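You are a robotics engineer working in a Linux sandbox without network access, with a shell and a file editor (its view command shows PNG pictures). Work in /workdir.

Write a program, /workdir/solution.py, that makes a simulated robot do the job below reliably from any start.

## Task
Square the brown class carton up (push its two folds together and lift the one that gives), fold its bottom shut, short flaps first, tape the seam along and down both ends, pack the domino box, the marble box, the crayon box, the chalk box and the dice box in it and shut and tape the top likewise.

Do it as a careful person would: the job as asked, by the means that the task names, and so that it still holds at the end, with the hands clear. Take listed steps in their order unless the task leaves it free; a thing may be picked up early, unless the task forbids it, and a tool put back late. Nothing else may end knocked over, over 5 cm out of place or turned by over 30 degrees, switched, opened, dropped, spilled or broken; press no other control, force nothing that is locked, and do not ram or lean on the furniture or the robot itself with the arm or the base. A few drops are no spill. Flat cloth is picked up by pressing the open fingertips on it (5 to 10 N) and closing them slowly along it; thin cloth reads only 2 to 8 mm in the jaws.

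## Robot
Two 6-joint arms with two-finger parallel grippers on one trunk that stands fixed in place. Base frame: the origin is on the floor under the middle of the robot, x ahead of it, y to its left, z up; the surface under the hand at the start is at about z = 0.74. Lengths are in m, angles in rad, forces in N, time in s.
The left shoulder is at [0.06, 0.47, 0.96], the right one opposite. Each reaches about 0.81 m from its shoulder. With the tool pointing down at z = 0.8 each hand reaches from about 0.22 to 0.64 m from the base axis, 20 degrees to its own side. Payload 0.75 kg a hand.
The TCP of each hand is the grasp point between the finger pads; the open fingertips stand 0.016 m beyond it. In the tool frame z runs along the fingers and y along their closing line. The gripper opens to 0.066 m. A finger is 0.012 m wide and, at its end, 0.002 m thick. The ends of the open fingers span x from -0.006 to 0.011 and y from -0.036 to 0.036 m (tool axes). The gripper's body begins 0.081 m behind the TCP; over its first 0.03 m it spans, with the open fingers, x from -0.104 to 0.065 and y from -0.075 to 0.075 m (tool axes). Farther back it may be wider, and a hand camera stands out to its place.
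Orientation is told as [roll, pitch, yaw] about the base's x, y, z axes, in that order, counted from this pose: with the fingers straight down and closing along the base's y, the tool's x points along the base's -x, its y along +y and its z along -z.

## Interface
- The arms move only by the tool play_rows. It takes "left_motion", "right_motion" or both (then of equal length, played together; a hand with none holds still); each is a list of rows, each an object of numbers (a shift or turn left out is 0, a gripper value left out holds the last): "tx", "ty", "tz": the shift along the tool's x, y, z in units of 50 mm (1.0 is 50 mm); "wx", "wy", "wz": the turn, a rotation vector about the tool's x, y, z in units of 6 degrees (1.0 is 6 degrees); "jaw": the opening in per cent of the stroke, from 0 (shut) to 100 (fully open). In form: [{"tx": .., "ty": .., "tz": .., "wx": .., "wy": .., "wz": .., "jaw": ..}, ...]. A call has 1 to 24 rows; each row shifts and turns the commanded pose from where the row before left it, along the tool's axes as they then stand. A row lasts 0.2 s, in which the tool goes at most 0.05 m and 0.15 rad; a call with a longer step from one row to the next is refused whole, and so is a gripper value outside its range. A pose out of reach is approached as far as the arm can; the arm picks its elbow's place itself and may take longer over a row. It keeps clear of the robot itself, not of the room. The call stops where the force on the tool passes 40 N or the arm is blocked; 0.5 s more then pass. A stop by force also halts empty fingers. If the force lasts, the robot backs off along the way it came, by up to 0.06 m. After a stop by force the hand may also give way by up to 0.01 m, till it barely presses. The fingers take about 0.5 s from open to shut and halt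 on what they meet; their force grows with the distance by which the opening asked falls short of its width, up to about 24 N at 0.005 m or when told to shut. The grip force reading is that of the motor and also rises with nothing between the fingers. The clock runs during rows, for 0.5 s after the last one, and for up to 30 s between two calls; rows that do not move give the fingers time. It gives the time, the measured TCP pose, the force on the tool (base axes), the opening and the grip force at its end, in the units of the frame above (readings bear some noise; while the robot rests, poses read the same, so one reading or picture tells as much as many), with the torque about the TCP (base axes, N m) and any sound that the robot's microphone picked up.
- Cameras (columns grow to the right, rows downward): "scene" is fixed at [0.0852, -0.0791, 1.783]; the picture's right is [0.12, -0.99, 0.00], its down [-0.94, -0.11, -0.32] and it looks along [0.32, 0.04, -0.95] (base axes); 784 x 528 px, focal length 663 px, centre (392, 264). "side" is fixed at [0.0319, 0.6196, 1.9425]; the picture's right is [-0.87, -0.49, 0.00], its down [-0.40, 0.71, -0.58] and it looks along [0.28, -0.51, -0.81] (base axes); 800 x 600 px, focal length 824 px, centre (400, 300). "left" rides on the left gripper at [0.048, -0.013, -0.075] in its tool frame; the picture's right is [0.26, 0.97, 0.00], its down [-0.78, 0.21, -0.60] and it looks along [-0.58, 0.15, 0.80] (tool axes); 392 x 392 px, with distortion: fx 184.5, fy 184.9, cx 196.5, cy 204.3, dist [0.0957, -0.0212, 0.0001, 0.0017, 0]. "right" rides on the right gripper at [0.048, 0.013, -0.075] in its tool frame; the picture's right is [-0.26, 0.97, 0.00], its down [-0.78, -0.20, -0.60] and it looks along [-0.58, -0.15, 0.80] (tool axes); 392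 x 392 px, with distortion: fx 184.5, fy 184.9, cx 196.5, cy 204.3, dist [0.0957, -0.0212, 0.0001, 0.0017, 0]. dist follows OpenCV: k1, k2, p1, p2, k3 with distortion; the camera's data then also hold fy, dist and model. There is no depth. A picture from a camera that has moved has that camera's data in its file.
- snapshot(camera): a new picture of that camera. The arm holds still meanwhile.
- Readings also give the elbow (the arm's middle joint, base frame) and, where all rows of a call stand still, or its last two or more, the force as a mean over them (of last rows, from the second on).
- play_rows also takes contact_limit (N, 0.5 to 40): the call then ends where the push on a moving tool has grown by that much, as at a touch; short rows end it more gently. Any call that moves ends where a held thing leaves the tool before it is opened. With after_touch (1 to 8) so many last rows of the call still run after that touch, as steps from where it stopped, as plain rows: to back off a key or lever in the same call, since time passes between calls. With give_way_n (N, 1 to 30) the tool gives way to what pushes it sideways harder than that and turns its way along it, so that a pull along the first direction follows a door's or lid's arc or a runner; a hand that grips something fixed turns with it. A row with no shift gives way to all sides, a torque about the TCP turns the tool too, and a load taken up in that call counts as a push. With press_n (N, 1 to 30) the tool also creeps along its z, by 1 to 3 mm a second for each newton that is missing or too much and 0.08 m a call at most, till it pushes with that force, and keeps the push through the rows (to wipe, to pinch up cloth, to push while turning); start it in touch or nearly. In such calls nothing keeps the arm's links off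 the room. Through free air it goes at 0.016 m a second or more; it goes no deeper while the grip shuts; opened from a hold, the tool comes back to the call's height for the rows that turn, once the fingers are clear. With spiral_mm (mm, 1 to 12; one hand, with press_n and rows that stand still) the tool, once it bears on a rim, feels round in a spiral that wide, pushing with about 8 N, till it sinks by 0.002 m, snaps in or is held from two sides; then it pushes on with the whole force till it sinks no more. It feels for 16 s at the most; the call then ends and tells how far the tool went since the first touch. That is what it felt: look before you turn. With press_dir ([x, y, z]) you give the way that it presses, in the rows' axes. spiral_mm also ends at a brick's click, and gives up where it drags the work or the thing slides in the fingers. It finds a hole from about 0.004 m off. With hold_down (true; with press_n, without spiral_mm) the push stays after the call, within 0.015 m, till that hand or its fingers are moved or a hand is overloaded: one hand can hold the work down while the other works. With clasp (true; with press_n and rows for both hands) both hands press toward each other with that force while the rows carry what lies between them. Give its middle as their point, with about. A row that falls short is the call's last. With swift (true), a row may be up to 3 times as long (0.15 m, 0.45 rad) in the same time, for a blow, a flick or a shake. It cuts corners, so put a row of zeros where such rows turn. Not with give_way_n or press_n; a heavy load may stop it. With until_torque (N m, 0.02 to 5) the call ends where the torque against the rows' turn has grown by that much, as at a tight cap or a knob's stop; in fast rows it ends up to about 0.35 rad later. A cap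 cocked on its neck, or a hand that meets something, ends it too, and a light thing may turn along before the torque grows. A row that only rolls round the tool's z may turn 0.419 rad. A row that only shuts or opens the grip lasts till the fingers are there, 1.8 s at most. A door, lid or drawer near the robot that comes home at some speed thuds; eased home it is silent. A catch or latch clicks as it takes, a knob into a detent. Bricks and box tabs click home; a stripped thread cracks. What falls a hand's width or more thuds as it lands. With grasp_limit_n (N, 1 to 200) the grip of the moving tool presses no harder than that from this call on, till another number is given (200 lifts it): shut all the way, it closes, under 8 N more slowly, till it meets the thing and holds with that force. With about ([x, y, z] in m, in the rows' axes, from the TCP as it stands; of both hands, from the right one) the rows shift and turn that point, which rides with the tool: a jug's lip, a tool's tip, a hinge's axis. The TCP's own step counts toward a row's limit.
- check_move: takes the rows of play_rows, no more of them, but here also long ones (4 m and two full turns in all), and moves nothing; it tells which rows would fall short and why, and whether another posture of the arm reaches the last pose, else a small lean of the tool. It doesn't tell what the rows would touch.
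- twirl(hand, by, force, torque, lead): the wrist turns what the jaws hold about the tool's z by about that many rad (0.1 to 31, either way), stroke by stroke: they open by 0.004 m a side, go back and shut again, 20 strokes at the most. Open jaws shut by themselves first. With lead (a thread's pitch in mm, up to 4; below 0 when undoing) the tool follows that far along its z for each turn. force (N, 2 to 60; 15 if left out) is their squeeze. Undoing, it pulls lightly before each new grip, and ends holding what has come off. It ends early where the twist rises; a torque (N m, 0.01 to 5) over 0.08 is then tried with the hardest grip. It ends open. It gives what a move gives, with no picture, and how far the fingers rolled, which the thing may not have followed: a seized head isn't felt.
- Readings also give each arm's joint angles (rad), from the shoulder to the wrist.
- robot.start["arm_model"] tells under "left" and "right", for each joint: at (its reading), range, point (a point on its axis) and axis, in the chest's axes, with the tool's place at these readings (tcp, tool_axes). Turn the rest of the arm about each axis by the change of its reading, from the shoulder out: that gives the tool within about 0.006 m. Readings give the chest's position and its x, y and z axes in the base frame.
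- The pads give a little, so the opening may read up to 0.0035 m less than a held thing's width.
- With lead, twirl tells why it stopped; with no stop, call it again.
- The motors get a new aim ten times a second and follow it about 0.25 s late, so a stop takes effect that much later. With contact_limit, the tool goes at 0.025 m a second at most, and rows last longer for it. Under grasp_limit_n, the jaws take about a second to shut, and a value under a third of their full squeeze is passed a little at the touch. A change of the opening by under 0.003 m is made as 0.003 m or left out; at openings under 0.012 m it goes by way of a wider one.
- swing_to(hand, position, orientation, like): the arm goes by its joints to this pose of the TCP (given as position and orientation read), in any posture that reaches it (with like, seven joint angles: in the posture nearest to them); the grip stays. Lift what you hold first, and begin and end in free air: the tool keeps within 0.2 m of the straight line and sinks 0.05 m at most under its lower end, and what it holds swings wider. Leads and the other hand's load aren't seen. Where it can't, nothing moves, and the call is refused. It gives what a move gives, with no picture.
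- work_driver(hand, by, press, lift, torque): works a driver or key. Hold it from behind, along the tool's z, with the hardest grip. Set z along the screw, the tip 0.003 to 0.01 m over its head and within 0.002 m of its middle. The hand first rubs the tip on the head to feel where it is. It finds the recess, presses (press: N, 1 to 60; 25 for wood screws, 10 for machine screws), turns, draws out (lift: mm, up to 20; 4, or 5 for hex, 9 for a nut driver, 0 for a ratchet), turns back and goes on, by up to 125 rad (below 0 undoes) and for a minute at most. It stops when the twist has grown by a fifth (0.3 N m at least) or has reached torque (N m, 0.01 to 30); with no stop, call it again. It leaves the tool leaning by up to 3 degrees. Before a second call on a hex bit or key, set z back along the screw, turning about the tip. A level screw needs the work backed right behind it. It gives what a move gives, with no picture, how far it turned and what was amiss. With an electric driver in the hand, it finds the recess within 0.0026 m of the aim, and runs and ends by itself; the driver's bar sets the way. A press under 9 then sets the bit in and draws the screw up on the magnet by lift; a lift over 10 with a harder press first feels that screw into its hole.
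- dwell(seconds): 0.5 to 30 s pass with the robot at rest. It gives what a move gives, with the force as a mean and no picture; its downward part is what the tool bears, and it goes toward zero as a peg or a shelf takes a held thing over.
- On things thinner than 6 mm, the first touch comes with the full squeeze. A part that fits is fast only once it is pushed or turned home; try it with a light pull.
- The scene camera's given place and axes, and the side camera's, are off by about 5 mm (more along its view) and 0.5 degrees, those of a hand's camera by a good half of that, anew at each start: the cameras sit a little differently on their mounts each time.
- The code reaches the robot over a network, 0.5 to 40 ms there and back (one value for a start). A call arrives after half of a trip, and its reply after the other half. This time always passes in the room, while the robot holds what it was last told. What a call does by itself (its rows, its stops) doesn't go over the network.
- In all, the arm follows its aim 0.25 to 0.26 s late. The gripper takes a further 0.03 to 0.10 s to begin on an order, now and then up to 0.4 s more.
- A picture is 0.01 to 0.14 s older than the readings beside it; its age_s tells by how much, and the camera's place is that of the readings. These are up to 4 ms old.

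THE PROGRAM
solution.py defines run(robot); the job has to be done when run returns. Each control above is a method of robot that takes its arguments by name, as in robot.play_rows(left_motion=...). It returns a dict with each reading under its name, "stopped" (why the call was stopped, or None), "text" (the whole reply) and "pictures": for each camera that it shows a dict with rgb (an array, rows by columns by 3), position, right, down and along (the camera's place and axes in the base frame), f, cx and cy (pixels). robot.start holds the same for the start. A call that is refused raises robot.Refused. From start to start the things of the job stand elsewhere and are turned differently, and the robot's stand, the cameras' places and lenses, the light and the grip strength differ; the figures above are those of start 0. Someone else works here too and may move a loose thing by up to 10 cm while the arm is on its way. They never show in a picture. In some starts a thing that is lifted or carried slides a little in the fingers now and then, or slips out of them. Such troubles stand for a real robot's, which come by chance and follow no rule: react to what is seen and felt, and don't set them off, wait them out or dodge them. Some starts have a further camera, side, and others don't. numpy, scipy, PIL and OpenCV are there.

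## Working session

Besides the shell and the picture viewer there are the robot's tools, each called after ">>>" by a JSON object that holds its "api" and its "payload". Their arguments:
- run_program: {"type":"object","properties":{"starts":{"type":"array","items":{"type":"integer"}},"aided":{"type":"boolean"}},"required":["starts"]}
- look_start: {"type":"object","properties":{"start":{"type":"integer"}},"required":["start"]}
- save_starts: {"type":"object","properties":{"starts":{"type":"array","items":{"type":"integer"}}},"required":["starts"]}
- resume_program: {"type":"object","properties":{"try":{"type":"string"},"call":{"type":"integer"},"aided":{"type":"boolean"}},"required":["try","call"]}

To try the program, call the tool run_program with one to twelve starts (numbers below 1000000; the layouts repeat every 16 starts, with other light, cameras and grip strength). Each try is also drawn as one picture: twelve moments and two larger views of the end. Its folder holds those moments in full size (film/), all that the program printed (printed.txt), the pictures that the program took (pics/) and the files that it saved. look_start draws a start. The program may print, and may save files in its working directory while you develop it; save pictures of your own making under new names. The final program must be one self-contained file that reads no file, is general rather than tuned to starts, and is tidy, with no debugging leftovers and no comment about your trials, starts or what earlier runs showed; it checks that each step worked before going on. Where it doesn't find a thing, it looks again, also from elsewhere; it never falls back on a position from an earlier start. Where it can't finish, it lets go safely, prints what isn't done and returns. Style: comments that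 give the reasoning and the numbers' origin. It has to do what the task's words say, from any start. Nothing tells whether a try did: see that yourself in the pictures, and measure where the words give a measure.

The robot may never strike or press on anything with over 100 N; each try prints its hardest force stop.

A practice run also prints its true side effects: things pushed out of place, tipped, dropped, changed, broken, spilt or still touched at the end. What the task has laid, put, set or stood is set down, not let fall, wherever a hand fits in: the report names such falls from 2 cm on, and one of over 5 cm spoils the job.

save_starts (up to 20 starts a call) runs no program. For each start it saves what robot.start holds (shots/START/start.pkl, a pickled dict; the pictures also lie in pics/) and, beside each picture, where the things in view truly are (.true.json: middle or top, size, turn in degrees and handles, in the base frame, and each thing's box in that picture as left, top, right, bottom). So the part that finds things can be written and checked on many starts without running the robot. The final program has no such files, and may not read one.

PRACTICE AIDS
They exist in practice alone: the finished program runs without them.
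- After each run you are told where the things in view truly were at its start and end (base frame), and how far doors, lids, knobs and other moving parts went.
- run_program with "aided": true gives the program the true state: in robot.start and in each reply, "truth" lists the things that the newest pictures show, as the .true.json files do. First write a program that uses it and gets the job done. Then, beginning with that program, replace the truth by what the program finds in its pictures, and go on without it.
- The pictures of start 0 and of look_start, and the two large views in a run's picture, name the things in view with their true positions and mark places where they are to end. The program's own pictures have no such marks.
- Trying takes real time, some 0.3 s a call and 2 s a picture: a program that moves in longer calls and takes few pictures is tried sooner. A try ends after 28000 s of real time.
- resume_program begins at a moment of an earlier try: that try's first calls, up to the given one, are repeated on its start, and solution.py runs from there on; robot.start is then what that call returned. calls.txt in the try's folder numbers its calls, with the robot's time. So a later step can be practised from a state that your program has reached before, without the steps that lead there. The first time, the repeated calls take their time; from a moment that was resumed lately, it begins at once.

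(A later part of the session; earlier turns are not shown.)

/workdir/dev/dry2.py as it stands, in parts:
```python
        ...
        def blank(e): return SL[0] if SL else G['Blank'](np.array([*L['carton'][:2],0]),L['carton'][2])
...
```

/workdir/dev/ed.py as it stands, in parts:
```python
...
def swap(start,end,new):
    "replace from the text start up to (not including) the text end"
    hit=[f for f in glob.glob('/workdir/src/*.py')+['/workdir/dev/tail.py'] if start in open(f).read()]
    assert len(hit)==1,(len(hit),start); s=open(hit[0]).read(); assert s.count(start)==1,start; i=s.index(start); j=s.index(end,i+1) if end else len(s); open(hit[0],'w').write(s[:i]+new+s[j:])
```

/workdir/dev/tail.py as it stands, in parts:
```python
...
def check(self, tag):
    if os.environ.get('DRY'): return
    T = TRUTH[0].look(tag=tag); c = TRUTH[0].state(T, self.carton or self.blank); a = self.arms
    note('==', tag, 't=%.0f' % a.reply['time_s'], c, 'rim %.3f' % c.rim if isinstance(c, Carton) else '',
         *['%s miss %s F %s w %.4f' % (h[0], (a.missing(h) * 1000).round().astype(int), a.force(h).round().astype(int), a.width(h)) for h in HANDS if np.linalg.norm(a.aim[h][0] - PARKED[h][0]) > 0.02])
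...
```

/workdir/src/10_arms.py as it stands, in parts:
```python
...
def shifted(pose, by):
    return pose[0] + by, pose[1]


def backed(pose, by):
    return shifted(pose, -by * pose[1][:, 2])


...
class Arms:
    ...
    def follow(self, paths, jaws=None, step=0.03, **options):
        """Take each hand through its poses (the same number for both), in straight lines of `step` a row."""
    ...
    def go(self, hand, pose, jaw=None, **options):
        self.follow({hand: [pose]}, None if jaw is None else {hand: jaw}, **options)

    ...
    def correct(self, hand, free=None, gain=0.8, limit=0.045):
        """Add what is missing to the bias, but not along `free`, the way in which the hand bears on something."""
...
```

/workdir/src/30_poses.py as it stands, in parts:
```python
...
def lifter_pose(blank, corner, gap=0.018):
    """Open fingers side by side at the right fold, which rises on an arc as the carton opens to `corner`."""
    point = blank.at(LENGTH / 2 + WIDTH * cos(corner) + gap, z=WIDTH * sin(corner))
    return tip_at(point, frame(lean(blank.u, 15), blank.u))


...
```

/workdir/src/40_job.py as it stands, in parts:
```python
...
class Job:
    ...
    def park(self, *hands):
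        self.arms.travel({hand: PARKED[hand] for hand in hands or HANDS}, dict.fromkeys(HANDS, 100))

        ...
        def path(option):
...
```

```bash
cd /workdir && cat src/40_job.py dev/tail.py dev/build.py dev/ed.py
```

```text
# ---------------------------------------------------------------- the job
class Job:
    def __init__(self, robot):
        self.arms = Arms(robot)
        self.eyes = Eyes(self.arms)
        self.things = dict(BOUNDS)      # what the hands and the carton have to keep clear of
        self.blank = self.carton = self.gun = None

    def clearance(self, points, but=()):
        return min(thing.distance(points) for name, thing in self.things.items() if name not in but)

    def hand_room(self, hand, poses, opening=STROKE):
        return min(reach(hand, poses), self.clearance(np.vstack([hand_points(pose, opening) for pose in poses]), ['beyond']))

    def park(self, *hands):
        self.arms.travel({hand: PARKED[hand] for hand in hands or HANDS}, dict.fromkeys(HANDS, 100))

    def arrive(self, goals, jaws, back=0.06, tolerance=0.003):
        """Travel to a little behind the goals, take out the arms' errors there, and go in along the fingers."""
        self.arms.travel({hand: backed(pose, back) for hand, pose in goals.items()}, jaws)
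        self.arms.settle(*goals, rounds=2, tolerance=tolerance)
        self.arms.follow({hand: [pose] for hand, pose in goals.items()}, step=0.02)
        self.arms.settle(*goals, rounds=2, tolerance=tolerance)

    def withdraw(self, *hands, by=0.07):
        for hand in hands:
            self.arms.yield_up(hand)
        self.arms.follow({hand: [backed(self.arms.aim[hand], by)] for hand in hands}, step=0.02)

    def pinch(self, *hands):
        self.arms.grip(dict.fromkeys(hands, 0))
        for hand in hands:
            if not 0.0012 < self.arms.width(hand) < 0.008:
                raise Snag(f'the {hand} hand has no flap in its fingers')

    def survey(self):
        self.park()
        self.things.update(self.eyes.goods())
        self.gun = self.eyes.gun()
        self.things.update(self.gun.blocks())

    # -------------------------------------------------------- squaring up
    def stop_for(self, blank):
        return max((stop_pose(blank, ahead) for ahead in (0, -0.015, 0.015)),
                   key=lambda pose: min(ROOM, self.hand_room('left', [pose], 0)))

    def room_to_square(self, blank, floor=-1):
        def rooms():
            yield self.clearance(blank.footprint()) + 0.012
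            yield self.hand_room('right', [lifter_pose(blank, 0), lifter_pose(blank, 70)])
            yield self.hand_room('left', [self.stop_for(blank)], 0)
            yield self.hand_room('right', [backed(self.tube_pinch(replace(blank, corner=45), 0, 25), 0.05)])
        return least_of(rooms(), floor)

    def make_room(self):
        """Slide the flat carton to where both folds can be reached and it can rise freely."""
        blank = self.blank = self.eyes.blank()
        if self.room_to_square(blank) > 0.8 * ROOM:
            return
        grid = itertools.product(np.arange(0.38, 0.5, 0.015), np.arange(-0.26, 0.0, 0.01), range(-110, -69, 5))
        places = sorted((Blank(np.array([x, y, 0]), yaw) for x, y, yaw in grid),
                        key=lambda b: np.linalg.norm(b.footprint() - blank.footprint()))
        goal = roomiest(places, self.room_to_square, 'square the carton')
        self.note('slide', blank, goal, self.room_to_square(blank), self.room_to_square(goal))

        def presser(part):
            # The fingertips hold better on card than the card does on the table, so it follows them.
            at = Blank(blank.middle + part * (goal.middle - blank.middle), blank.yaw + part * (goal.yaw - blank.yaw))
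            return {'right': tip_at(at.at(0.09, z=0.009), frame(lean(at.u, 5), -at.ahead))}

        self.arrive({'right': shifted(presser(0)['right'], 0.01 * Z)}, {'right': 100})
        self.arms.go('right', presser(0)['right'], step=0.006)
        self.arms.press('right', 12)
        self.arms.track(presser, np.linspace(0, 1, 7)[1:], pieces=3, free=Z)
        self.arms.settle('right', rounds=2, free=Z)
        self.withdraw('right')
        self.park('right')
        self.blank = self.eyes.blank()

    def square(self):
        """The left hand stops one fold, the right hand pushes the other one toward it and lifts it as it gives."""
        arms, blank = self.arms, self.blank
        goals = {'left': self.stop_for(blank), 'right': lifter_pose(blank, 0)}
        arms.travel({hand: shifted(pose, 0.09 * Z) for hand, pose in goals.items()}, {'left': 0, 'right': 100})
        arms.follow({hand: [shifted(pose, 0.02 * Z)] for hand, pose in goals.items()})
        arms.settle(*HANDS, rounds=2)
        arms.touch_down(*HANDS)
        self.note('down', arms.pose('left')[0], arms.force('left'), arms.pose('right')[0], arms.force('right'))
        # Fingertips that drag on the table would wedge there, so they travel just over it.
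        arms.aim['right'] = shifted(goals['right'], Z * (arms.pose('right')[0][2] + 0.005 - goals['right'][0][2]))
        arms.go('right', arms.aim['right'])
        arms.settle('right', tolerance=0.002, rounds=3)
        slack = arms.force('right') @ blank.u
        for _ in range(16):
            arms.follow({'left': [arms.aim['left']], 'right': [shifted(arms.aim['right'], -0.007 * blank.u)]})
            self.note('push', *[(arms.force(hand) @ blank.u, arms.force(hand)[2], arms.missing(hand) @ blank.u, arms.pose(hand)[0][2]) for hand in HANDS])
            if arms.force('right') @ blank.u - max(slack, 0) > 10:
                break
            arms.correct('right', free=blank.u)
            arms.correct('left', free=Z, gain=0.6)
        else:
            raise Snag('the folds were not felt between the hands')
        # The fingers rise with the fold, for it would bind if it had to slide on them, and ease off if the push grows.
        offset = arms.aim['right'][0] - goals['right'][0]
        for corner in range(5, 71, 5):
            arms.go('right', shifted(lifter_pose(blank, corner), offset), step=0.008)
            arms.correct('right', free=blank.u, gain=0.6)
            offset = offset + blank.u * np.clip(0.001 * (arms.force('right') @ blank.u - 12), 0, 0.008)
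        arms.wait(20)
        self.check('held')
        arms.shift('right', 0.03 * blank.u, step=0.008)
        self.check('eased')
        arms.shift('right', 0.04 * blank.u, step=0.008)
        self.check('eased')
        arms.shift('right', 0.06 * blank.u, step=0.008)
        self.check('free')
        arms.follow({hand: [shifted(arms.aim[hand], 0.1 * Z)] for hand in HANDS}, step=0.015)
        self.park()
        self.blank = self.eyes.tube(replace(blank, corner=45))
        if self.blank.corner < 30:
            raise Snag('the carton has not opened')

    @staticmethod
    def tube_pinch(tube, tilt, bend):
        """Fingers astride the uppermost bottom flap of the lying tube, straight above its centre of weight."""
        hinge = tube.at(WIDTH / 2 * cos(tube.corner), -WALL / 2, 0.002 + WIDTH * sin(tube.corner))
        up = Z * sin(bend) - tube.ahead * cos(bend)
        return hinge + up * (FLAP - 0.022), frame(-up * cos(tilt) - tube.u * sin(tilt), tube.u)

    def room_to_shear(self, carton, floor=-1):
        shapes = [carton, replace(carton, corner=135)]

        def rooms():
            yield self.clearance(np.vstack([shape.footprint() for shape in shapes])) + 0.005
            for hand in HANDS:
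                yield reach(hand, [backed(haul_poses(carton)[hand], 0.05)] + [haul_poses(shape)[hand] for shape in shapes])
        return least_of(rooms(), floor)

    def stand_up(self):
        """Take the tube by a bottom flap and stand it on its top flaps, so that the bottom is uppermost."""
        arms, tube = self.arms, self.blank
        along = -WIDTH / 2 * cos(tube.corner)

        def path(option):
            tilt, bend, carton = option
            start = self.tube_pinch(tube, tilt, bend)
            point, axes = pinch_pose(carton, 'far', along, tilt, 0)
            end = point, axes @ turn(Z, 180)
            poses = [start]
            for part in np.linspace(0, 1, 9):
                point, axes = between(start, end, part)
                # The tube's lowest edge swings through below the hand and has to stay over the table.
                hang = (1.7 * FLAP + WALL) * sin(90 * part) + WIDTH * sin(tube.corner) * cos(90 * part)
                poses.append((point + Z * max(0.025, TABLE + hang + 0.03 - point[2]), axes))
            return poses + [end]

        def room(option, floor):
            def rooms():
                yield self.room_to_shear(option[2], floor)
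                poses = path(option)
                yield self.hand_room('right', [backed(poses[0], 0.05)] + poses + [backed(poses[-1], 0.04)])
            return least_of(rooms(), floor)

        grid = itertools.product((20, 30), (10, 20, 0, -15), (-60, -70, -50), (0.39, 0.37), (-0.16, -0.18, -0.14, -0.2))
        option = roomiest(((tilt, bend, Carton(np.array([x, y, 0]), yaw, RIM_ON_FLAPS, tube.corner))
                           for bend, tilt, yaw, x, y in grid), room, 'stand the carton up')
        self.note('stand', option, room(option, -1))
        poses = path(option)
        # The flap is still level when the fingers take it.
        start = self.tube_pinch(tube, option[0], 0)[0], poses[0][1]
        arms.travel({'right': shifted(backed(start, 0.06), 0.09 * Z)}, {'right': 100})
        arms.go('right', backed(start, 0.06))
        arms.settle('right', rounds=2)
        arms.go('right', start, step=0.02)
        arms.settle('right', rounds=2)
        self.pinch('right')
        self.check('pinched')
        arms.follow({'right': poses[1:-1]}, step=0.025)
        arms.settle('right', rounds=2)
        self.check('hanging')
        arms.go('right', poses[-1], step=0.008)
        arms.settle('right', rounds=2, free=Z)
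        arms.let_go({'right': 100})
        self.withdraw('right', by=0.05)
        self.park('right')
        self.carton = self.eyes.carton(option[2])

    def take_hold(self):
        self.arrive(haul_poses(self.carton), dict.fromkeys(HANDS, 100), back=0.055, tolerance=0.005)
        self.pinch(*HANDS)

    def haul(self, goal, lift=0.0, pieces=2):
        """With both long flaps in hand, bring the carton to the goal's place, corner angle and flap angles."""
        start = self.carton

        def poses(part):
            def mix(a, b):
                return a + part * (b - a)
            flaps = {wall: mix(start.flaps[wall], goal.flaps[wall]) for wall in goal.flaps}
            return haul_poses(Carton(mix(start.middle, goal.middle), mix(start.yaw, goal.yaw),
                                     start.rim + lift * min(1, 4 * part, 4 - 4 * part), mix(start.corner, goal.corner), flaps))

        self.arms.track(poses, np.linspace(0, 1, 9)[1:], pieces, limit=0.025)
        self.carton = goal

    def spread_and_leave(self):
        """Bend the long flaps outward, out of the way; card keeps about half of a bend."""
        self.haul(replace(self.carton, flaps={**self.carton.flaps, 'near': -45, 'far': -45}))
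        self.check('spread')
        self.haul(replace(self.carton, flaps={**self.carton.flaps, 'near': -18, 'far': -18}), pieces=1)
        self.arms.settle(*HANDS, rounds=2, limit=0.025)
        self.arms.let_go(dict.fromkeys(HANDS, 100))
        self.withdraw(*HANDS, by=0.05)
        self.park()
        self.carton = self.eyes.carton(self.carton)

    def room_to_shut(self, carton, floor=-1):
        def rooms():
            yield self.clearance(carton.footprint())
            yield reach('left', [folder_pose(carton, 62), straddle_pose(carton), anchor_pose(carton),
                                 end_pusher_pose(carton, 'left', 115)])
            yield reach('right', [end_pusher_pose(carton, 'right', -15), span_pose(carton, 0.06)])
            yield reach('right', [holding(gun_pose(carton, *place)) for place in (
                (0.15, 0.0, 100), (0.1, 0.02, 62), (-0.15, 0.02, 50), (-0.11, -0.06, 30))])
        return least_of(rooms(), floor)

    def bench(self, rim):
        """The place at which the carton is shut and taped: both hands and the gun have to reach it."""
        grid = itertools.product(np.arange(0.35, 0.44, 0.01), np.arange(-0.24, -0.09, 0.01), range(-50, -19, 5))
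        places = sorted(grid, key=lambda p: np.hypot(p[0] - 0.39, p[1] + 0.15) + abs(p[2] + 33) / 500)
        best = roomiest((Carton(np.array([x, y, 0]), yaw, rim) for x, y, yaw in places), self.room_to_shut, 'shut the carton')
        self.note('bench', best, self.room_to_shut(best))
        return best

    def true_up(self):
        """The creases spring back to a slant. Pulled as far past square and kept there, they settle near square."""
        self.take_hold()
        self.haul(replace(self.carton, corner=137), pieces=3)
        self.arms.settle(*HANDS, rounds=1, limit=0.025)
        self.check('sheared')
        self.arms.wait(30)
        self.haul(replace(self.carton, corner=90))
        self.haul(replace(self.bench(RIM_ON_FLAPS), flaps=self.carton.flaps), lift=0.012)
        self.spread_and_leave()

    # -------------------------------------------------------- shutting
    def fold_short_flaps(self):
        """Both at once, so that the two pushes cancel and the light carton stays where it is."""
        arms, carton = self.arms, self.carton

        def poses(angle):
            return {end: end_pusher_pose(carton, end, angle) for end in ENDS}

        self.arrive(poses(min(carton.flaps[end] for end in ENDS) - 15), dict.fromkeys(HANDS, 50))
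        arms.track(poses, range(-5, 116, 10), pieces=5)
        arms.settle(*HANDS, rounds=2)
        self.check('short in')
        arms.wait(30)
        arms.track(poses, (100, 80, 60, 45))
        self.withdraw(*HANDS, by=0.05)
        self.park()
        self.carton = self.eyes.carton(replace(carton, flaps={**carton.flaps, 'left': 68, 'right': 68}))

    def fold_long_flaps(self):
        """A long flap jams on short flaps that have sprung up, so the right hand holds those down until the far flap
        is over them. That flap is turned in the left hand's grip, since a push would only shove the carton along."""
        arms, carton = self.arms, self.carton
        self.arrive({'right': span_pose(carton, 0.05)}, {'right': 100}, back=0.03)
        arms.go('right', span_pose(carton, -0.008), step=0.012)
        arms.settle('right', rounds=2)
        self.arrive({'left': folder_pose(carton, carton.flaps['far'])}, {'left': 100})
        self.pinch('left')
        self.check('span')
        arms.track(lambda angle: {'left': folder_pose(carton, angle)}, np.linspace(carton.flaps['far'], 64, 10)[1:], pieces=3,
                   limit=0.025)
        self.check('far in')
        self.withdraw('right', by=0.12)
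        first = carton.flaps['near'] - 15
        self.arrive({'right': side_pusher_pose(carton, first)}, {'right': 100}, back=0.05)
        arms.track(lambda angle: {'right': side_pusher_pose(carton, angle)}, np.linspace(first, 68, 10)[1:], pieces=4)
        self.check('near in')
        arms.grip({'left': 60})
        self.withdraw('left')
        arms.track(lambda angle: {'right': side_pusher_pose(carton, angle)}, (78, 88), pieces=2, free=Z)
        arms.press('right', 7)
        self.check('flat')
        self.arrive({'left': shifted(straddle_pose(carton), 0.015 * Z)}, {'left': 100}, back=0.04)
        arms.go('left', straddle_pose(carton), step=0.006)
        arms.press('left', 13)
        arms.settle('left', rounds=2, free=Z)
        self.withdraw('right', by=0.1)
        self.park('right')
        self.carton = self.eyes.carton(replace(carton, flaps=dict.fromkeys(carton.flaps, 90.0)))

    def steps(self):
        return [self.survey, self.make_room, self.square, self.stand_up, self.true_up, self.fold_short_flaps, self.fold_long_flaps]


# ================================================================ development only
import os, pickle, time, traceback
np.set_printoptions(precision=3, suppress=True, linewidth=200)
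LOG = open('log.txt', 'w', buffering=1)
COUNT = [0]
def fmt(a):
    if isinstance(a, (float, np.floating)): return '%.3f' % a
    if isinstance(a, Carton): return 'C(%.3f,%.3f y%.1f c%.0f %s)' % (*a.middle[:2], a.yaw, a.corner, ' '.join('%s%.0f' % (k[0].upper(), v) for k, v in a.flaps.items()))
    if isinstance(a, Blank): return 'B(%.3f,%.3f y%.1f c%.0f)' % (*a.middle[:2], a.yaw, a.corner)
    if isinstance(a, tuple): return '(' + ' '.join(map(fmt, a)) + ')'
    return str(a)
def note(*a): print(COUNT[0], *map(fmt, a), file=LOG)
_call = Arms.call
def call(self, name, **k):
    reply = _call(self, name, **k); COUNT[0] += 1
    for l in reply['text'].split('\n'):
        if not l.startswith(('left_', 'right_', 'chest', 'time_s', 'taken', 'left joints allow', 'right joints allow', 'stops so far')) and l: note('  !!', l[:200])
    return reply
Arms.call = call
Job.note = staticmethod(note)

class Truth:
    "what the truth lists of the newest pictures say"
    def __init__(s, arms): s.arms = arms; s.all = {}; s.take(arms.reply)
    def take(s, r):
        new = {t['name'].replace('brown class carton ', ''): t for t in r.get('truth') or []}; s.all.update(new); return new
    def look(s, cams=('scene', 'side', 'right', 'left'), tag=None):
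        T = {}; pics = {}
        for c in cams:
            if c != cams[0] and len(cams) > 1 and (tag in ('blank', 'goods') or sum('flap' in k for k in T) >= 5 and any('wall' in k for k in T)): break
            try: r = s.arms.call('snapshot', camera=c)
            except s.arms.robot.Refused: continue
            T.update(s.take(r)); pics[c] = r['pictures'][c]
        if tag and not os.environ.get('DRY'):
            os.makedirs('looks', exist_ok=True)
            pickle.dump(dict(truth=T, pictures={k: {a: b for a, b in p.items() if a != 'rgb'} for k, p in pics.items()}, call=COUNT[0], tag=tag,
                             poses={h: s.arms.pose(h) for h in HANDS}, widths={h: s.arms.width(h) for h in HANDS}), open('looks/%d.pkl' % COUNT[0], 'wb'))
        return T
    @staticmethod
    def walls(T):
        "centre of each wall and the carton's own axes u (left->right wall) and a (to the top flaps)"
        W = {}; u = a = d = None
        for w in ('front', 'back', 'left', 'right'):
            for e, sg in (('bottom', 1), ('top', -1)):
                t = T.get(f'{w} {e} flap')
                if t:
                    ax = np.array(t['axis'])
                    if w == 'front': u = -sg * ax
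                    if w == 'back': u = sg * ax
                    if w == 'left': d = sg * ax
                    if w == 'right': d = -sg * ax
            t = T.get(w + ' wall')
            if t: a = -np.array(t['axis'])
        if a is None and u is not None and d is not None: a = unit(np.cross(d, u))
        if a is None: return None
        for w in ('front', 'back', 'left', 'right'):
            for e, sg in (('bottom', 1), ('top', -1)):
                t = T.get(f'{w} {e} flap')
                if t: W[w] = np.array(t['pivot']) + sg * a * (0.0505 if w in ('front', 'back') else 0.047)
            t = T.get(w + ' wall')
            if t: W[w] = np.array(t['centre'])
        th = [t['now'] if w != 'back' else 180 - t['now'] for w in ('left', 'right', 'back') for t in [T.get(w + ' wall')] if t]
        th = np.mean(th) if th else np.degrees(np.arccos(np.clip(unit(u) @ unit(d), -1, 1)))
        if 'left' in W and 'right' in W: u = W['right'] - W['left']
        if u is None: u = turn(a, th) @ d
        u = unit(u); d = turn(a, -th) @ u
        off = dict(front=-WIDTH / 2 * d, back=WIDTH / 2 * d, left=-LENGTH / 2 * u, right=LENGTH / 2 * u)
        return np.mean([W[w] - off[w] for w in W], axis=0), u, d, a, th
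    def state(s, T, guess=None):
        got = s.walls(T)
        if got is None:
            t, i = T.get('brown class carton'), T.get('inside')
            if not t and not i: return None
            u = way((t or i)['yaw']); th = getattr(guess, 'corner', 90.0)
            if (t['tilt'] < 45) if t else isinstance(guess, Blank):
                return Blank(level(t['centre'] if t else np.array(i['top']) + 0.0445 * np.cross(Z, u)), bearing(u), th)
            if not t or guess is None: return None
            if u @ way(-45) < 0: u = -u
            d = turn(Z, th) @ u; m = min((level(t['centre']) + k * WIDTH / 2 * d for k in (1, -1)), key=lambda m: np.linalg.norm(m - guess.middle))
            return Carton(m, bearing(u), t['centre'][2] + WALL / 2, th + 0.001, dict.fromkeys(ENDS + SIDES, np.nan))
        m, u, d, a, th = got
        if abs(a[2]) < 0.7: return Blank(level(m - WIDTH / 2 * d), bearing(u), th)
        e = 'bottom' if a[2] < 0 else 'top'; names = dict(left='left', right='right', near='front', far='back')
        if np.cross(u, d)[2] < 0: d = -d; th = 180 - th; names.update(near='back', far='front')
        if u @ way(-45) < 0: u = -u; names = dict(left='right', right='left', near=names['far'], far=names['near'])
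        return Carton(level(m), bearing(u), m[2] + WALL / 2, th, {k: T.get(f'{w} {e} flap', {}).get('now', np.nan) for k, w in names.items()})

def check(self, tag):
    if os.environ.get('DRY'): return
    T = TRUTH[0].look(tag=tag); c = TRUTH[0].state(T, self.carton or self.blank); a = self.arms
    note('==', tag, 't=%.0f' % a.reply['time_s'], c, 'rim %.3f' % c.rim if isinstance(c, Carton) else '',
         *['%s miss %s F %s w %.4f' % (h[0], (a.missing(h) * 1000).round().astype(int), a.force(h).round().astype(int), a.width(h)) for h in HANDS if np.linalg.norm(a.aim[h][0] - PARKED[h][0]) > 0.02])
Job.check = check

class TrueEyes:
    def __init__(s, arms): s.arms = arms
    def look(s, tag, guess):
        T = TRUTH[0].look(tag=tag); c = TRUTH[0].state(T, guess); note('eyes', tag, c); return c
    def goods(s):
        T = TRUTH[0]; T.look(tag='goods'); out = {}
        for n, size in BOXES.items():
            t = T.all[n + ' box']; out[n] = Block(np.array(t['centre']) + Z * size[2] / 2, t['yaw'], *size[:2])
        t = T.all.get('goods board')
        if t: out['board'] = Block(np.array(t['centre']) + Z * 0.005, t['yaw'], *BOARD[:2])
        else: out['board'] = Block(level(np.mean([b.top for b in out.values()], 0)) + Z * 0.749, out['domino'].yaw + 90, *BOARD[:2])
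        return out
    def gun(s):
        T = TRUTH[0]
        if 'blue tape gun' not in T.all:
            s.arms.travel({'right': (np.array([0.36, -0.56, 1.0]), TOOL_DOWN)}); T.look(['right'], tag='gun'); s.arms.travel({'right': PARKED['right']})
        t = T.all['blue tape gun']; return Gun(np.array(t['handles'][0]), t['yaw'])
    def blank(s): return replace(s.look('blank', Blank(X, 0)), corner=0)
    def tube(s, guess): return s.look('tube', guess) or guess
    def carton(s, guess):
        c = s.look('carton', guess)
        if not isinstance(c, Carton): raise Snag('not standing')
        c.flaps = {k: guess.flaps[k] if np.isnan(v) else v for k, v in c.flaps.items()}; c.rim = guess.rim
        return c
if 'Eyes' not in globals(): Eyes = TrueEyes
TRUTH = [None]

def run(robot):
    job = Job(robot); TRUTH[0] = Truth(job.arms); first = 0
    def state():
        return dict(job={k: (type(v).__name__, v) for k, v in vars(job).items() if k not in ('arms', 'eyes')}, arms={k: v for k, v in vars(job.arms).items() if k not in ('robot', 'reply')},
                    eyes={k: v for k, v in vars(job.eyes).items() if k != 'arms'}, reply={k: v for k, v in job.arms.reply.items() if k != 'pictures'}, count=COUNT[0], all=TRUTH[0].all)
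    class P(pickle.Pickler):
        def persistent_id(s, o): return (type(o).__name__, vars(o)) if type(o).__name__ in ('Block', 'Blank', 'Carton', 'Gun', 'Camera') else None
    class U(pickle.Unpickler):
        def persistent_load(s, p): o = object.__new__(globals()[p[0]]); vars(o).update(p[1]); return o
    if RESUME:
        first = RESUME[1]; d = U(open('/workdir/runs/%s/state/%d.pkl' % RESUME, 'rb')).load()
        vars(job).update({k: v[1] for k, v in d['job'].items()}); vars(job.arms).update(d['arms']); vars(job.eyes).update(d['eyes']); job.arms.reply = d['reply']; COUNT[0] = d['count']; TRUTH[0].all = d['all']
    os.makedirs('state', exist_ok=True)
    for i, step in list(enumerate(job.steps()))[first:LAST]:
        P(open('state/%d.pkl' % i, 'wb')).dump(state()); note('#### step', i, getattr(step, '__name__', ''), 't=%.0f' % job.arms.reply['time_s']); t0 = time.process_time()
        try: step()
        except Exception as e:
            note('FAILED', repr(e), ' < '.join('%s:%d' % (f.name, f.lineno) for f in traceback.extract_tb(e.__traceback__)[::-1])); job.check('failed'); print('failed', i, repr(e)); return
    P(open('state/%d.pkl' % (i + 1), 'wb')).dump(state()); note('#### end', i + 1)
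# build.py [run step] [-l last] : src/*.py + dev/tail.py -> solution.py ; prints the call to resume from
import sys,glob,re
a=sys.argv[1:]; last=None
if '-l' in a: i=a.index('-l'); last=int(a[i+1]); del a[i:i+2]
res=None
if a:
    run=sorted(glob.glob('/workdir/runs/'+a[0]+'*'))[-1].split('/')[-1]; res=(run,int(a[1]))
    for l in open(f'/workdir/runs/{run}/log.txt'):
        if re.match(r'\d+ #### (step|end) %s\b'%a[1],l): print('resume',run,'call',l.split()[0])
s=''.join(open(f).read() for f in sorted(glob.glob('/workdir/src/*.py')))+open('/workdir/dev/tail.py').read()+f'\nRESUME={res!r}\nLAST={last!r}\n'
open('/workdir/solution.py','w').write(s); compile(s,'solution.py','exec')
import glob
def sub(a,b,n=1):
    "replace in whichever src file holds the text"
    hit=[f for f in glob.glob('/workdir/src/*.py')+['/workdir/dev/tail.py'] if a in open(f).read()]
    assert len(hit)==1,(len(hit),a[:80]); s=open(hit[0]).read(); assert n==0 or s.count(a)==n,(s.count(a),a[:80]); open(hit[0],'w').write(s.replace(a,b))
def swap(start,end,new):
    "replace from the text start up to (not including) the text end"
    hit=[f for f in glob.glob('/workdir/src/*.py')+['/workdir/dev/tail.py'] if start in open(f).read()]
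    assert len(hit)==1,(len(hit),start); s=open(hit[0]).read(); assert s.count(start)==1,start; i=s.index(start); j=s.index(end,i+1) if end else len(s); open(hit[0],'w').write(s[:i]+new+s[j:])
```

```bash
cd /workdir && cat > /tmp/e.py <<'EOF'
import sys; sys.path.insert(0,'/workdir/dev')
from ed import *
swap("        self.check('held')","        self.park()\n        self.blank = self.eyes.tube","""        self.check('held')
        for corner in range(65, 14, -5):
            arms.go('right', shifted(lifter_pose(blank, corner), offset), step=0.008)
            arms.correct('right', free=blank.u, gain=0.6)
            if corner % 15 == 5: self.check('eased %d' % corner)
        arms.follow({'left': [shifted(arms.aim['left'], -0.012 * blank.u)], 'right': [shifted(arms.aim['right'], 0.03 * blank.u)]}, step=0.008)
        arms.follow({'left': [backed(arms.aim['left'], 0.1)], 'right': [shifted(arms.aim['right'], 0.15 * Z)]}, step=0.015)
""")
EOF
python3 /tmp/e.py && python3 dev/build.py 058 2 -l 4
```

```text
resume 058_start12 call 16
```

>>> {"api": "resume_program", "payload": {"try": "058_start12", "call": 16, "aided": true}}

```text
start 12: the program ran to its end; ended at 113 s after 71 calls; force stops 0; side effects: none; picture: runs/062_start12/film.png
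truly, at the start (base frame, m): domino box middle [0.512, 0.089, 0.767], turned 15.0 degrees; brown class carton inside top [0.352, -0.153, 0.828], turned -101.0 degrees; marble box middle [0.389, 0.036, 0.768], turned 8.0 degrees; crayon box middle [0.355, 0.203, 0.763], turned 10.0 degrees; chalk box middle [0.492, 0.187, 0.762], turned 17.0 degrees; dice box middle [0.375, 0.119, 0.765], turned 14.0 degrees; brown class carton left wall middle [0.402, -0.128, 0.749], turned to 2.0 degrees (shut 90.0, open 0.0); brown class carton left bottom flap middle [0.314, -0.11, 0.749], turned to 0.0 degrees (shut 90.0, open 0.0); brown class carton front bottom flap middle [0.304, -0.144, 0.742], turned to 0.0 degrees (shut 90.0, open 0.0); brown class carton left top flap middle [0.491, -0.145, 0.749], turned to 0.0 degrees (shut 90.0, open 0.0); brown class carton back wall middle [0.363, -0.329, 0.752], turned to 178.0 degrees (shut 90.0, open 0.0); brown class carton front top flap middle [0.488, -0.18, 0.742], turned to 0.0 degrees (shut 90.0, open 0.0); brown class carton back bottom flap middle [0.27, -0.31, 0.752], turned to 0.0 degrees (shut 90.0, open 0.0); brown class carton back top flap middle [0.455, -0.347, 0.752], turned to 0.0 degrees (shut 90.0, open 0.0); brown class carton right wall middle [0.356, -0.363, 0.745], turned to 2.0 degrees (shut 90.0, open 0.0); brown class carton right bottom flap middle [0.267, -0.346, 0.745], turned to -0.0 degrees (shut 90.0, open 0.0)
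truly, at the end (base frame, m): brown class carton middle [0.403, -0.167, 0.742], turned -100.0 degrees; domino box middle [0.512, 0.089, 0.767], turned 15.0 degrees; brown class carton inside top [0.359, -0.159, 0.828], turned -100.0 degrees; marble box middle [0.389, 0.036, 0.768], turned 8.0 degrees; crayon box middle [0.355, 0.203, 0.763], turned 10.0 degrees; chalk box middle [0.492, 0.187, 0.762], turned 17.0 degrees; dice box middle [0.375, 0.119, 0.765], turned 14.0 degrees; brown class carton back bottom flap middle [0.281, -0.311, 0.794], turned to 0.0 degrees (shut 90.0, open 0.0); brown class carton front bottom flap middle [0.31, -0.15, 0.742], turned to 0.1 degrees (shut 90.0, open 0.0); brown class carton left bottom flap middle [0.321, -0.113, 0.77], turned to 0.0 degrees (shut 90.0, open 0.0); brown class carton back wall middle [0.374, -0.327, 0.794], turned to 163.5 degrees (shut 90.0, open 0.0); brown class carton left wall middle [0.41, -0.129, 0.77], turned to 16.5 degrees (shut 90.0, open 0.0); brown class carton right wall middle [0.367, -0.366, 0.766], turned to 16.5 degrees (shut 90.0, open 0.0); brown class carton back top flap middle [0.466, -0.344, 0.794], turned to 0.0 degrees (shut 90.0, open 0.0); brown class carton left top flap middle [0.498, -0.145, 0.77], turned to 0.0 degrees (shut 90.0, open 0.0); brown class carton front top flap middle [0.495, -0.184, 0.742], turned to 0.1 degrees (shut 90.0, open 0.0)
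truly, parts that move: brown class carton left wall turns from 90 (shut) to 0 (open) degrees: 2 at the start, 2 to 71 on the way, 16.5 at the end; brown class carton left bottom flap turns from 90 (shut) to 0 (open) degrees: 0 at the start, 0 to 0 on the way, 0 at the end; brown class carton front bottom flap turns from 90 (shut) to 0 (open) degrees: 0 at the start, 0 to 0.1 on the way, 0.1 at the end; brown class carton left top flap turns from 90 (shut) to 0 (open) degrees: 0 at the start, 0 to 0 on the way, 0 at the end; brown class carton back wall turns from 90 (shut) to 0 (open) degrees: 178 at the start, 109 to 178 on the way, 163.5 at the end; brown class carton front top flap turns from 90 (shut) to 0 (open) degrees: 0 at the start, 0 to 0.1 on the way, 0.1 at the end; brown class carton back bottom flap turns from 90 (shut) to 0 (open) degrees: 0 at the start, 0 to 0 on the way, 0 at the end; brown class carton back top flap turns from 90 (shut) to 0 (open) degrees: 0 at the start, 0 to 0 on the way, 0 at the end
failed 3 Snag('the right hand has no flap in its fingers')
```

```bash
cd /workdir && cat runs/062_start12/log.txt | tail -40
```

```text
16 #### step 2 square t=23
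28 down [ 0.402 -0.058  0.754] [-4.3  7.3  6.3] [ 0.337 -0.51   0.758] [-1.7 -0.2 10.2]
33 push (-6.730 8.100 -0.000 0.754) (0.542 -0.300 -0.001 0.764)
34 push (-2.861 8.600 -0.000 0.754) (0.483 -2.300 -0.001 0.763)
35 push (-2.734 9.600 -0.000 0.754) (0.511 -1.300 -0.001 0.764)
36 push (-1.048 10.900 -0.000 0.754) (1.124 -1.000 -0.002 0.764)
37 push (-1.685 9.400 -0.000 0.754) (0.583 -2.200 -0.002 0.764)
38 push (1.715 9.700 -0.000 0.754) (0.867 -1.400 -0.002 0.764)
39 push (2.060 8.500 -0.000 0.754) (3.709 -1.200 -0.006 0.763)
40 push (-4.232 5.100 0.004 0.754) (5.855 -0.900 -0.009 0.763)
41 push (-6.667 8.800 0.007 0.754) (8.696 -0.200 -0.013 0.764)
42 push (-10.840 8.700 0.010 0.754) (10.760 0.300 -0.016 0.764)
58 == held t=82 B(0.400,-0.169 y-100.9 c70)  l miss [-13  -9  -3] F [ 0 10  7] w 0.0000 r miss [-3 18 -1] F [-2 -9  0] w 0.0661
60 == eased 65 t=83 B(0.402,-0.168 y-100.2 c71)  l miss [-13  -9  -3] F [1 6 8] w 0.0000 r miss [2 4 0] F [3 0 0] w 0.0661
64 == eased 50 t=86 B(0.402,-0.167 y-99.9 c56)  l miss [-13  -9  -3] F [0 7 8] w 0.0000 r miss [ 0  6 -4] F [ 0 -3  3] w 0.0661
68 == eased 35 t=89 B(0.403,-0.166 y-100.2 c38)  l miss [-13  -9  -3] F [1 7 9] w 0.0000 r miss [ 1 13  0] F [  0 -10   9] w 0.0658
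72 == eased 20 t=92 B(0.403,-0.165 y-100.2 c22)  l miss [-13  -9  -3] F [1 7 7] w 0.0000 r miss [ 2 14  0] F [ -3 -11   7] w 0.0661
81 eyes tube B(0.403,-0.167 y-100.0 c45)
81 #### step 3 stand_up t=103
81 stand (10 30 C(0.370,-0.180 y-50.0 c45 L0 R0 N0 F0)) 0.010
86 FAILED Snag('the right hand has no flap in its fingers') pinch:593 < stand_up:734 < run:993
87 == failed t=113 B(0.403,-0.165 y-100.3 c16)  r miss [ 0 -1  0] F [ 0 -2  1] w 0.0000
```

```bash
cd /workdir && ls runs | head -70 | tr '\n' ' '; echo; for r in 060 061; do grep -E "==|eyes" runs/${r}*/log.txt; done; for r in 003 004 005 006 007 008 009 010; do ls runs/${r}*/ | tr '\n' ' '; echo; done
```

```text
002_start2 003_start2 004_start0 005_start0 006_start0 007_start0 008_start0 009_start0 010_start0 011_start0 012_start0 013_start0 014_start0 015_start0 016_start0 017_start0 018_start0 019_start0 020_start0 021_start0 022_start0 023_start0 024_start0 025_start0 026_start0 027_start0 028_start0 029_start0 030_start0 031_start0 032_start0 033_start0 034_start0 035_start0 036_start0 037_start0 038_start0 039_start0 040_start0 041_start0 042_start0 043_start0 044_start0 045_start0 046_start0 047_start0 048_start0 049_start0 050_start0 051_start0 052_start0 053_start0 054_start12 054_start9 055_start12 055_start3 056_start12 057_start12 058_start12 059_start12 060_start12 061_start12 062_start12 
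44 == 10 t=49 B(0.400,-0.165 y-100.5 c11)  l miss [-11  -9  -3] F [ 2  6 10] w 0.0000 r miss [ 2 15  1] F [ -2 -10  -1] w 0.0661
47 == 20 t=51 B(0.400,-0.165 y-100.3 c21)  l miss [-11  -9  -3] F [ 1  6 10] w 0.0000 r miss [ 2 15  0] F [ -2 -10   0] w 0.0661
50 == 30 t=53 B(0.400,-0.166 y-100.4 c32)  l miss [-11  -9  -3] F [ 0  5 10] w 0.0000 r miss [ 1 16 -1] F [ 0 -9  1] w 0.0661
53 == 40 t=55 B(0.400,-0.166 y-100.4 c41)  l miss [-11  -9  -3] F [ 2  6 10] w 0.0000 r miss [ 1 16 -1] F [ -3 -10   3] w 0.0661
56 == 50 t=57 B(0.400,-0.167 y-100.4 c51)  l miss [-11  -9  -3] F [2 6 9] w 0.0000 r miss [ 0 18 -1] F [ -2 -10   8] w 0.0661
59 == 60 t=59 B(0.400,-0.168 y-100.4 c63)  l miss [-11  -9  -3] F [2 5 8] w 0.0000 r miss [ 1 16 -3] F [-3 -8 12] w 0.0658
62 == 70 t=61 B(0.400,-0.169 y-100.7 c72)  l miss [-11  -9  -3] F [2 8 6] w 0.0000 r miss [-1 20 -2] F [ -5 -13  16] w 0.0661
71 eyes tube B(0.387,-0.175 y-94.6 c22)
75 == failed t=93 B(0.387,-0.175 y-94.6 c22) 
58 == held t=82 B(0.402,-0.169 y-100.7 c70)  l miss [-13  -9  -3] F [ 0 10  9] w 0.0000 r miss [-3 18 -3] F [-2 -8  0] w 0.0661
60 == eased t=84 B(0.402,-0.167 y-100.4 c62)  l miss [-13  -9  -3] F [0 8 9] w 0.0000 r miss [ 0  4 -1] F [ 3  1 -1] w 0.0661
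62 == eased t=85 B(0.403,-0.167 y-100.5 c19)  l miss [-13  -9  -3] F [0 8 9] w 0.0000 r miss [1 2 0] F [ 3  0 -1] w 0.0661
64 == free t=87 B(0.403,-0.167 y-100.5 c19)  l miss [-13  -9  -3] F [0 8 7] w 0.0000 r miss [ 1  2 -1] F [2 0 0] w 0.0661
71 eyes tube B(0.390,-0.176 y-95.1 c19)
75 == failed t=96 B(0.390,-0.176 y-95.1 c19) 
calls.txt film film.png pics printed.txt solution.py state 
calls.txt film film.png pics printed.txt solution.py state 
calls.txt film film.png pics printed.txt solution.py state 
calls.txt film film.png pics printed.txt solution.py state 
calls.txt film film.png pics printed.txt solution.py state 
calls.txt film film.png pics printed.txt solution.py state 
calls.txt film film.png pics printed.txt solution.py state 
calls.txt film film.png pics printed.txt solution.py state 
```

View /workdir/runs/062_start12/film.png

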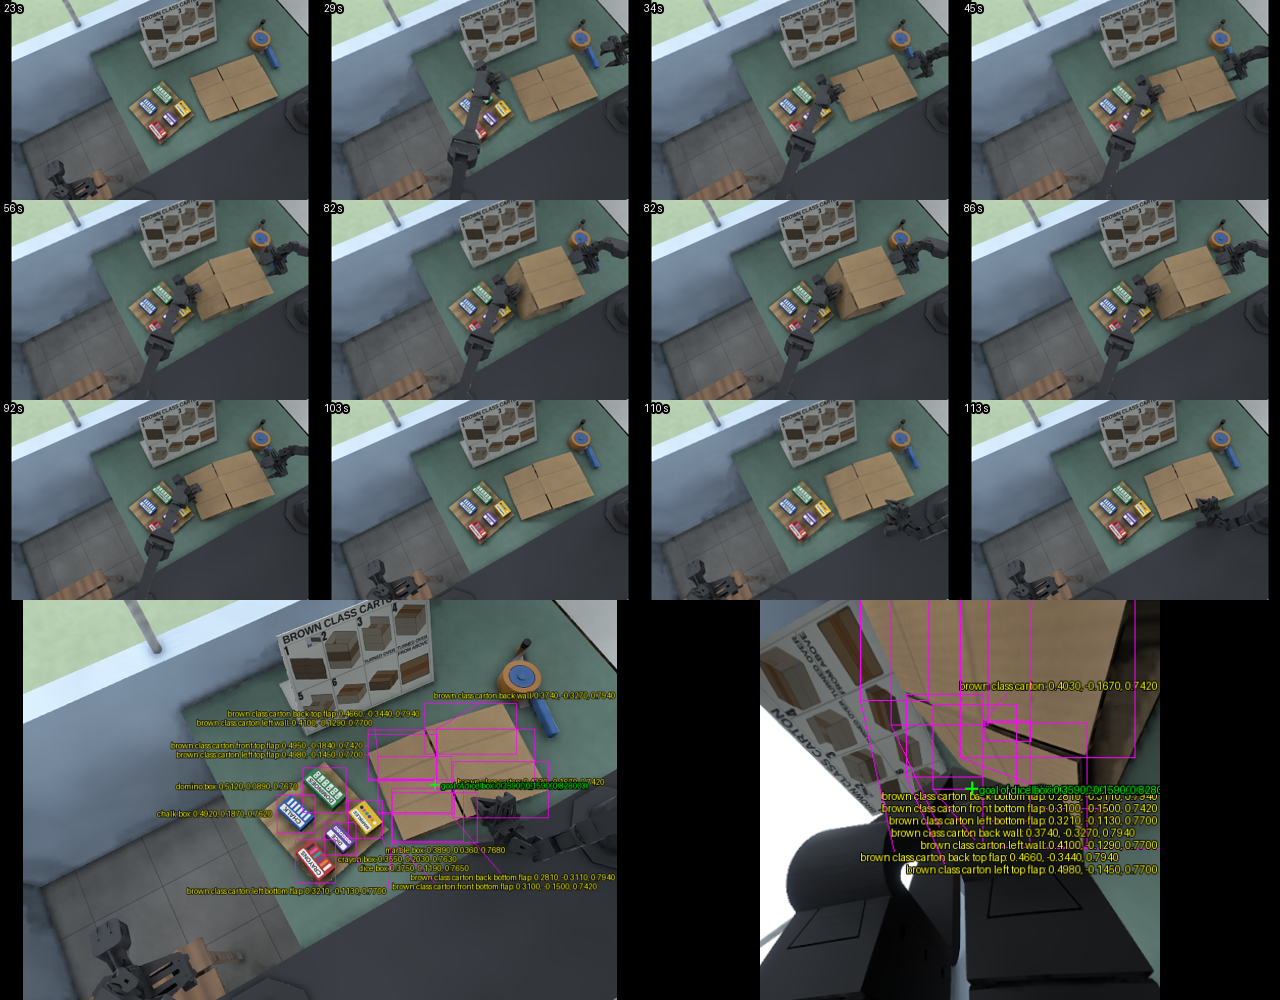

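```bash
cd /workdir && for r in 004 005 006 007 008 009 010 011 012; do echo "--- $r"; grep -n -i -E "wall|theta|th=" runs/${r}*/printed.txt | cut -c1-200 | tail -14; done 2>/dev/null | head -120
```

```text
--- 004
--- 005
--- 006
--- 007
--- 008
14:    b.snap('side'); print(b.n,b.angles(),b.thing('back wall')['centre'],b.F('right'))
--- 009
--- 010
--- 011
--- 012
```

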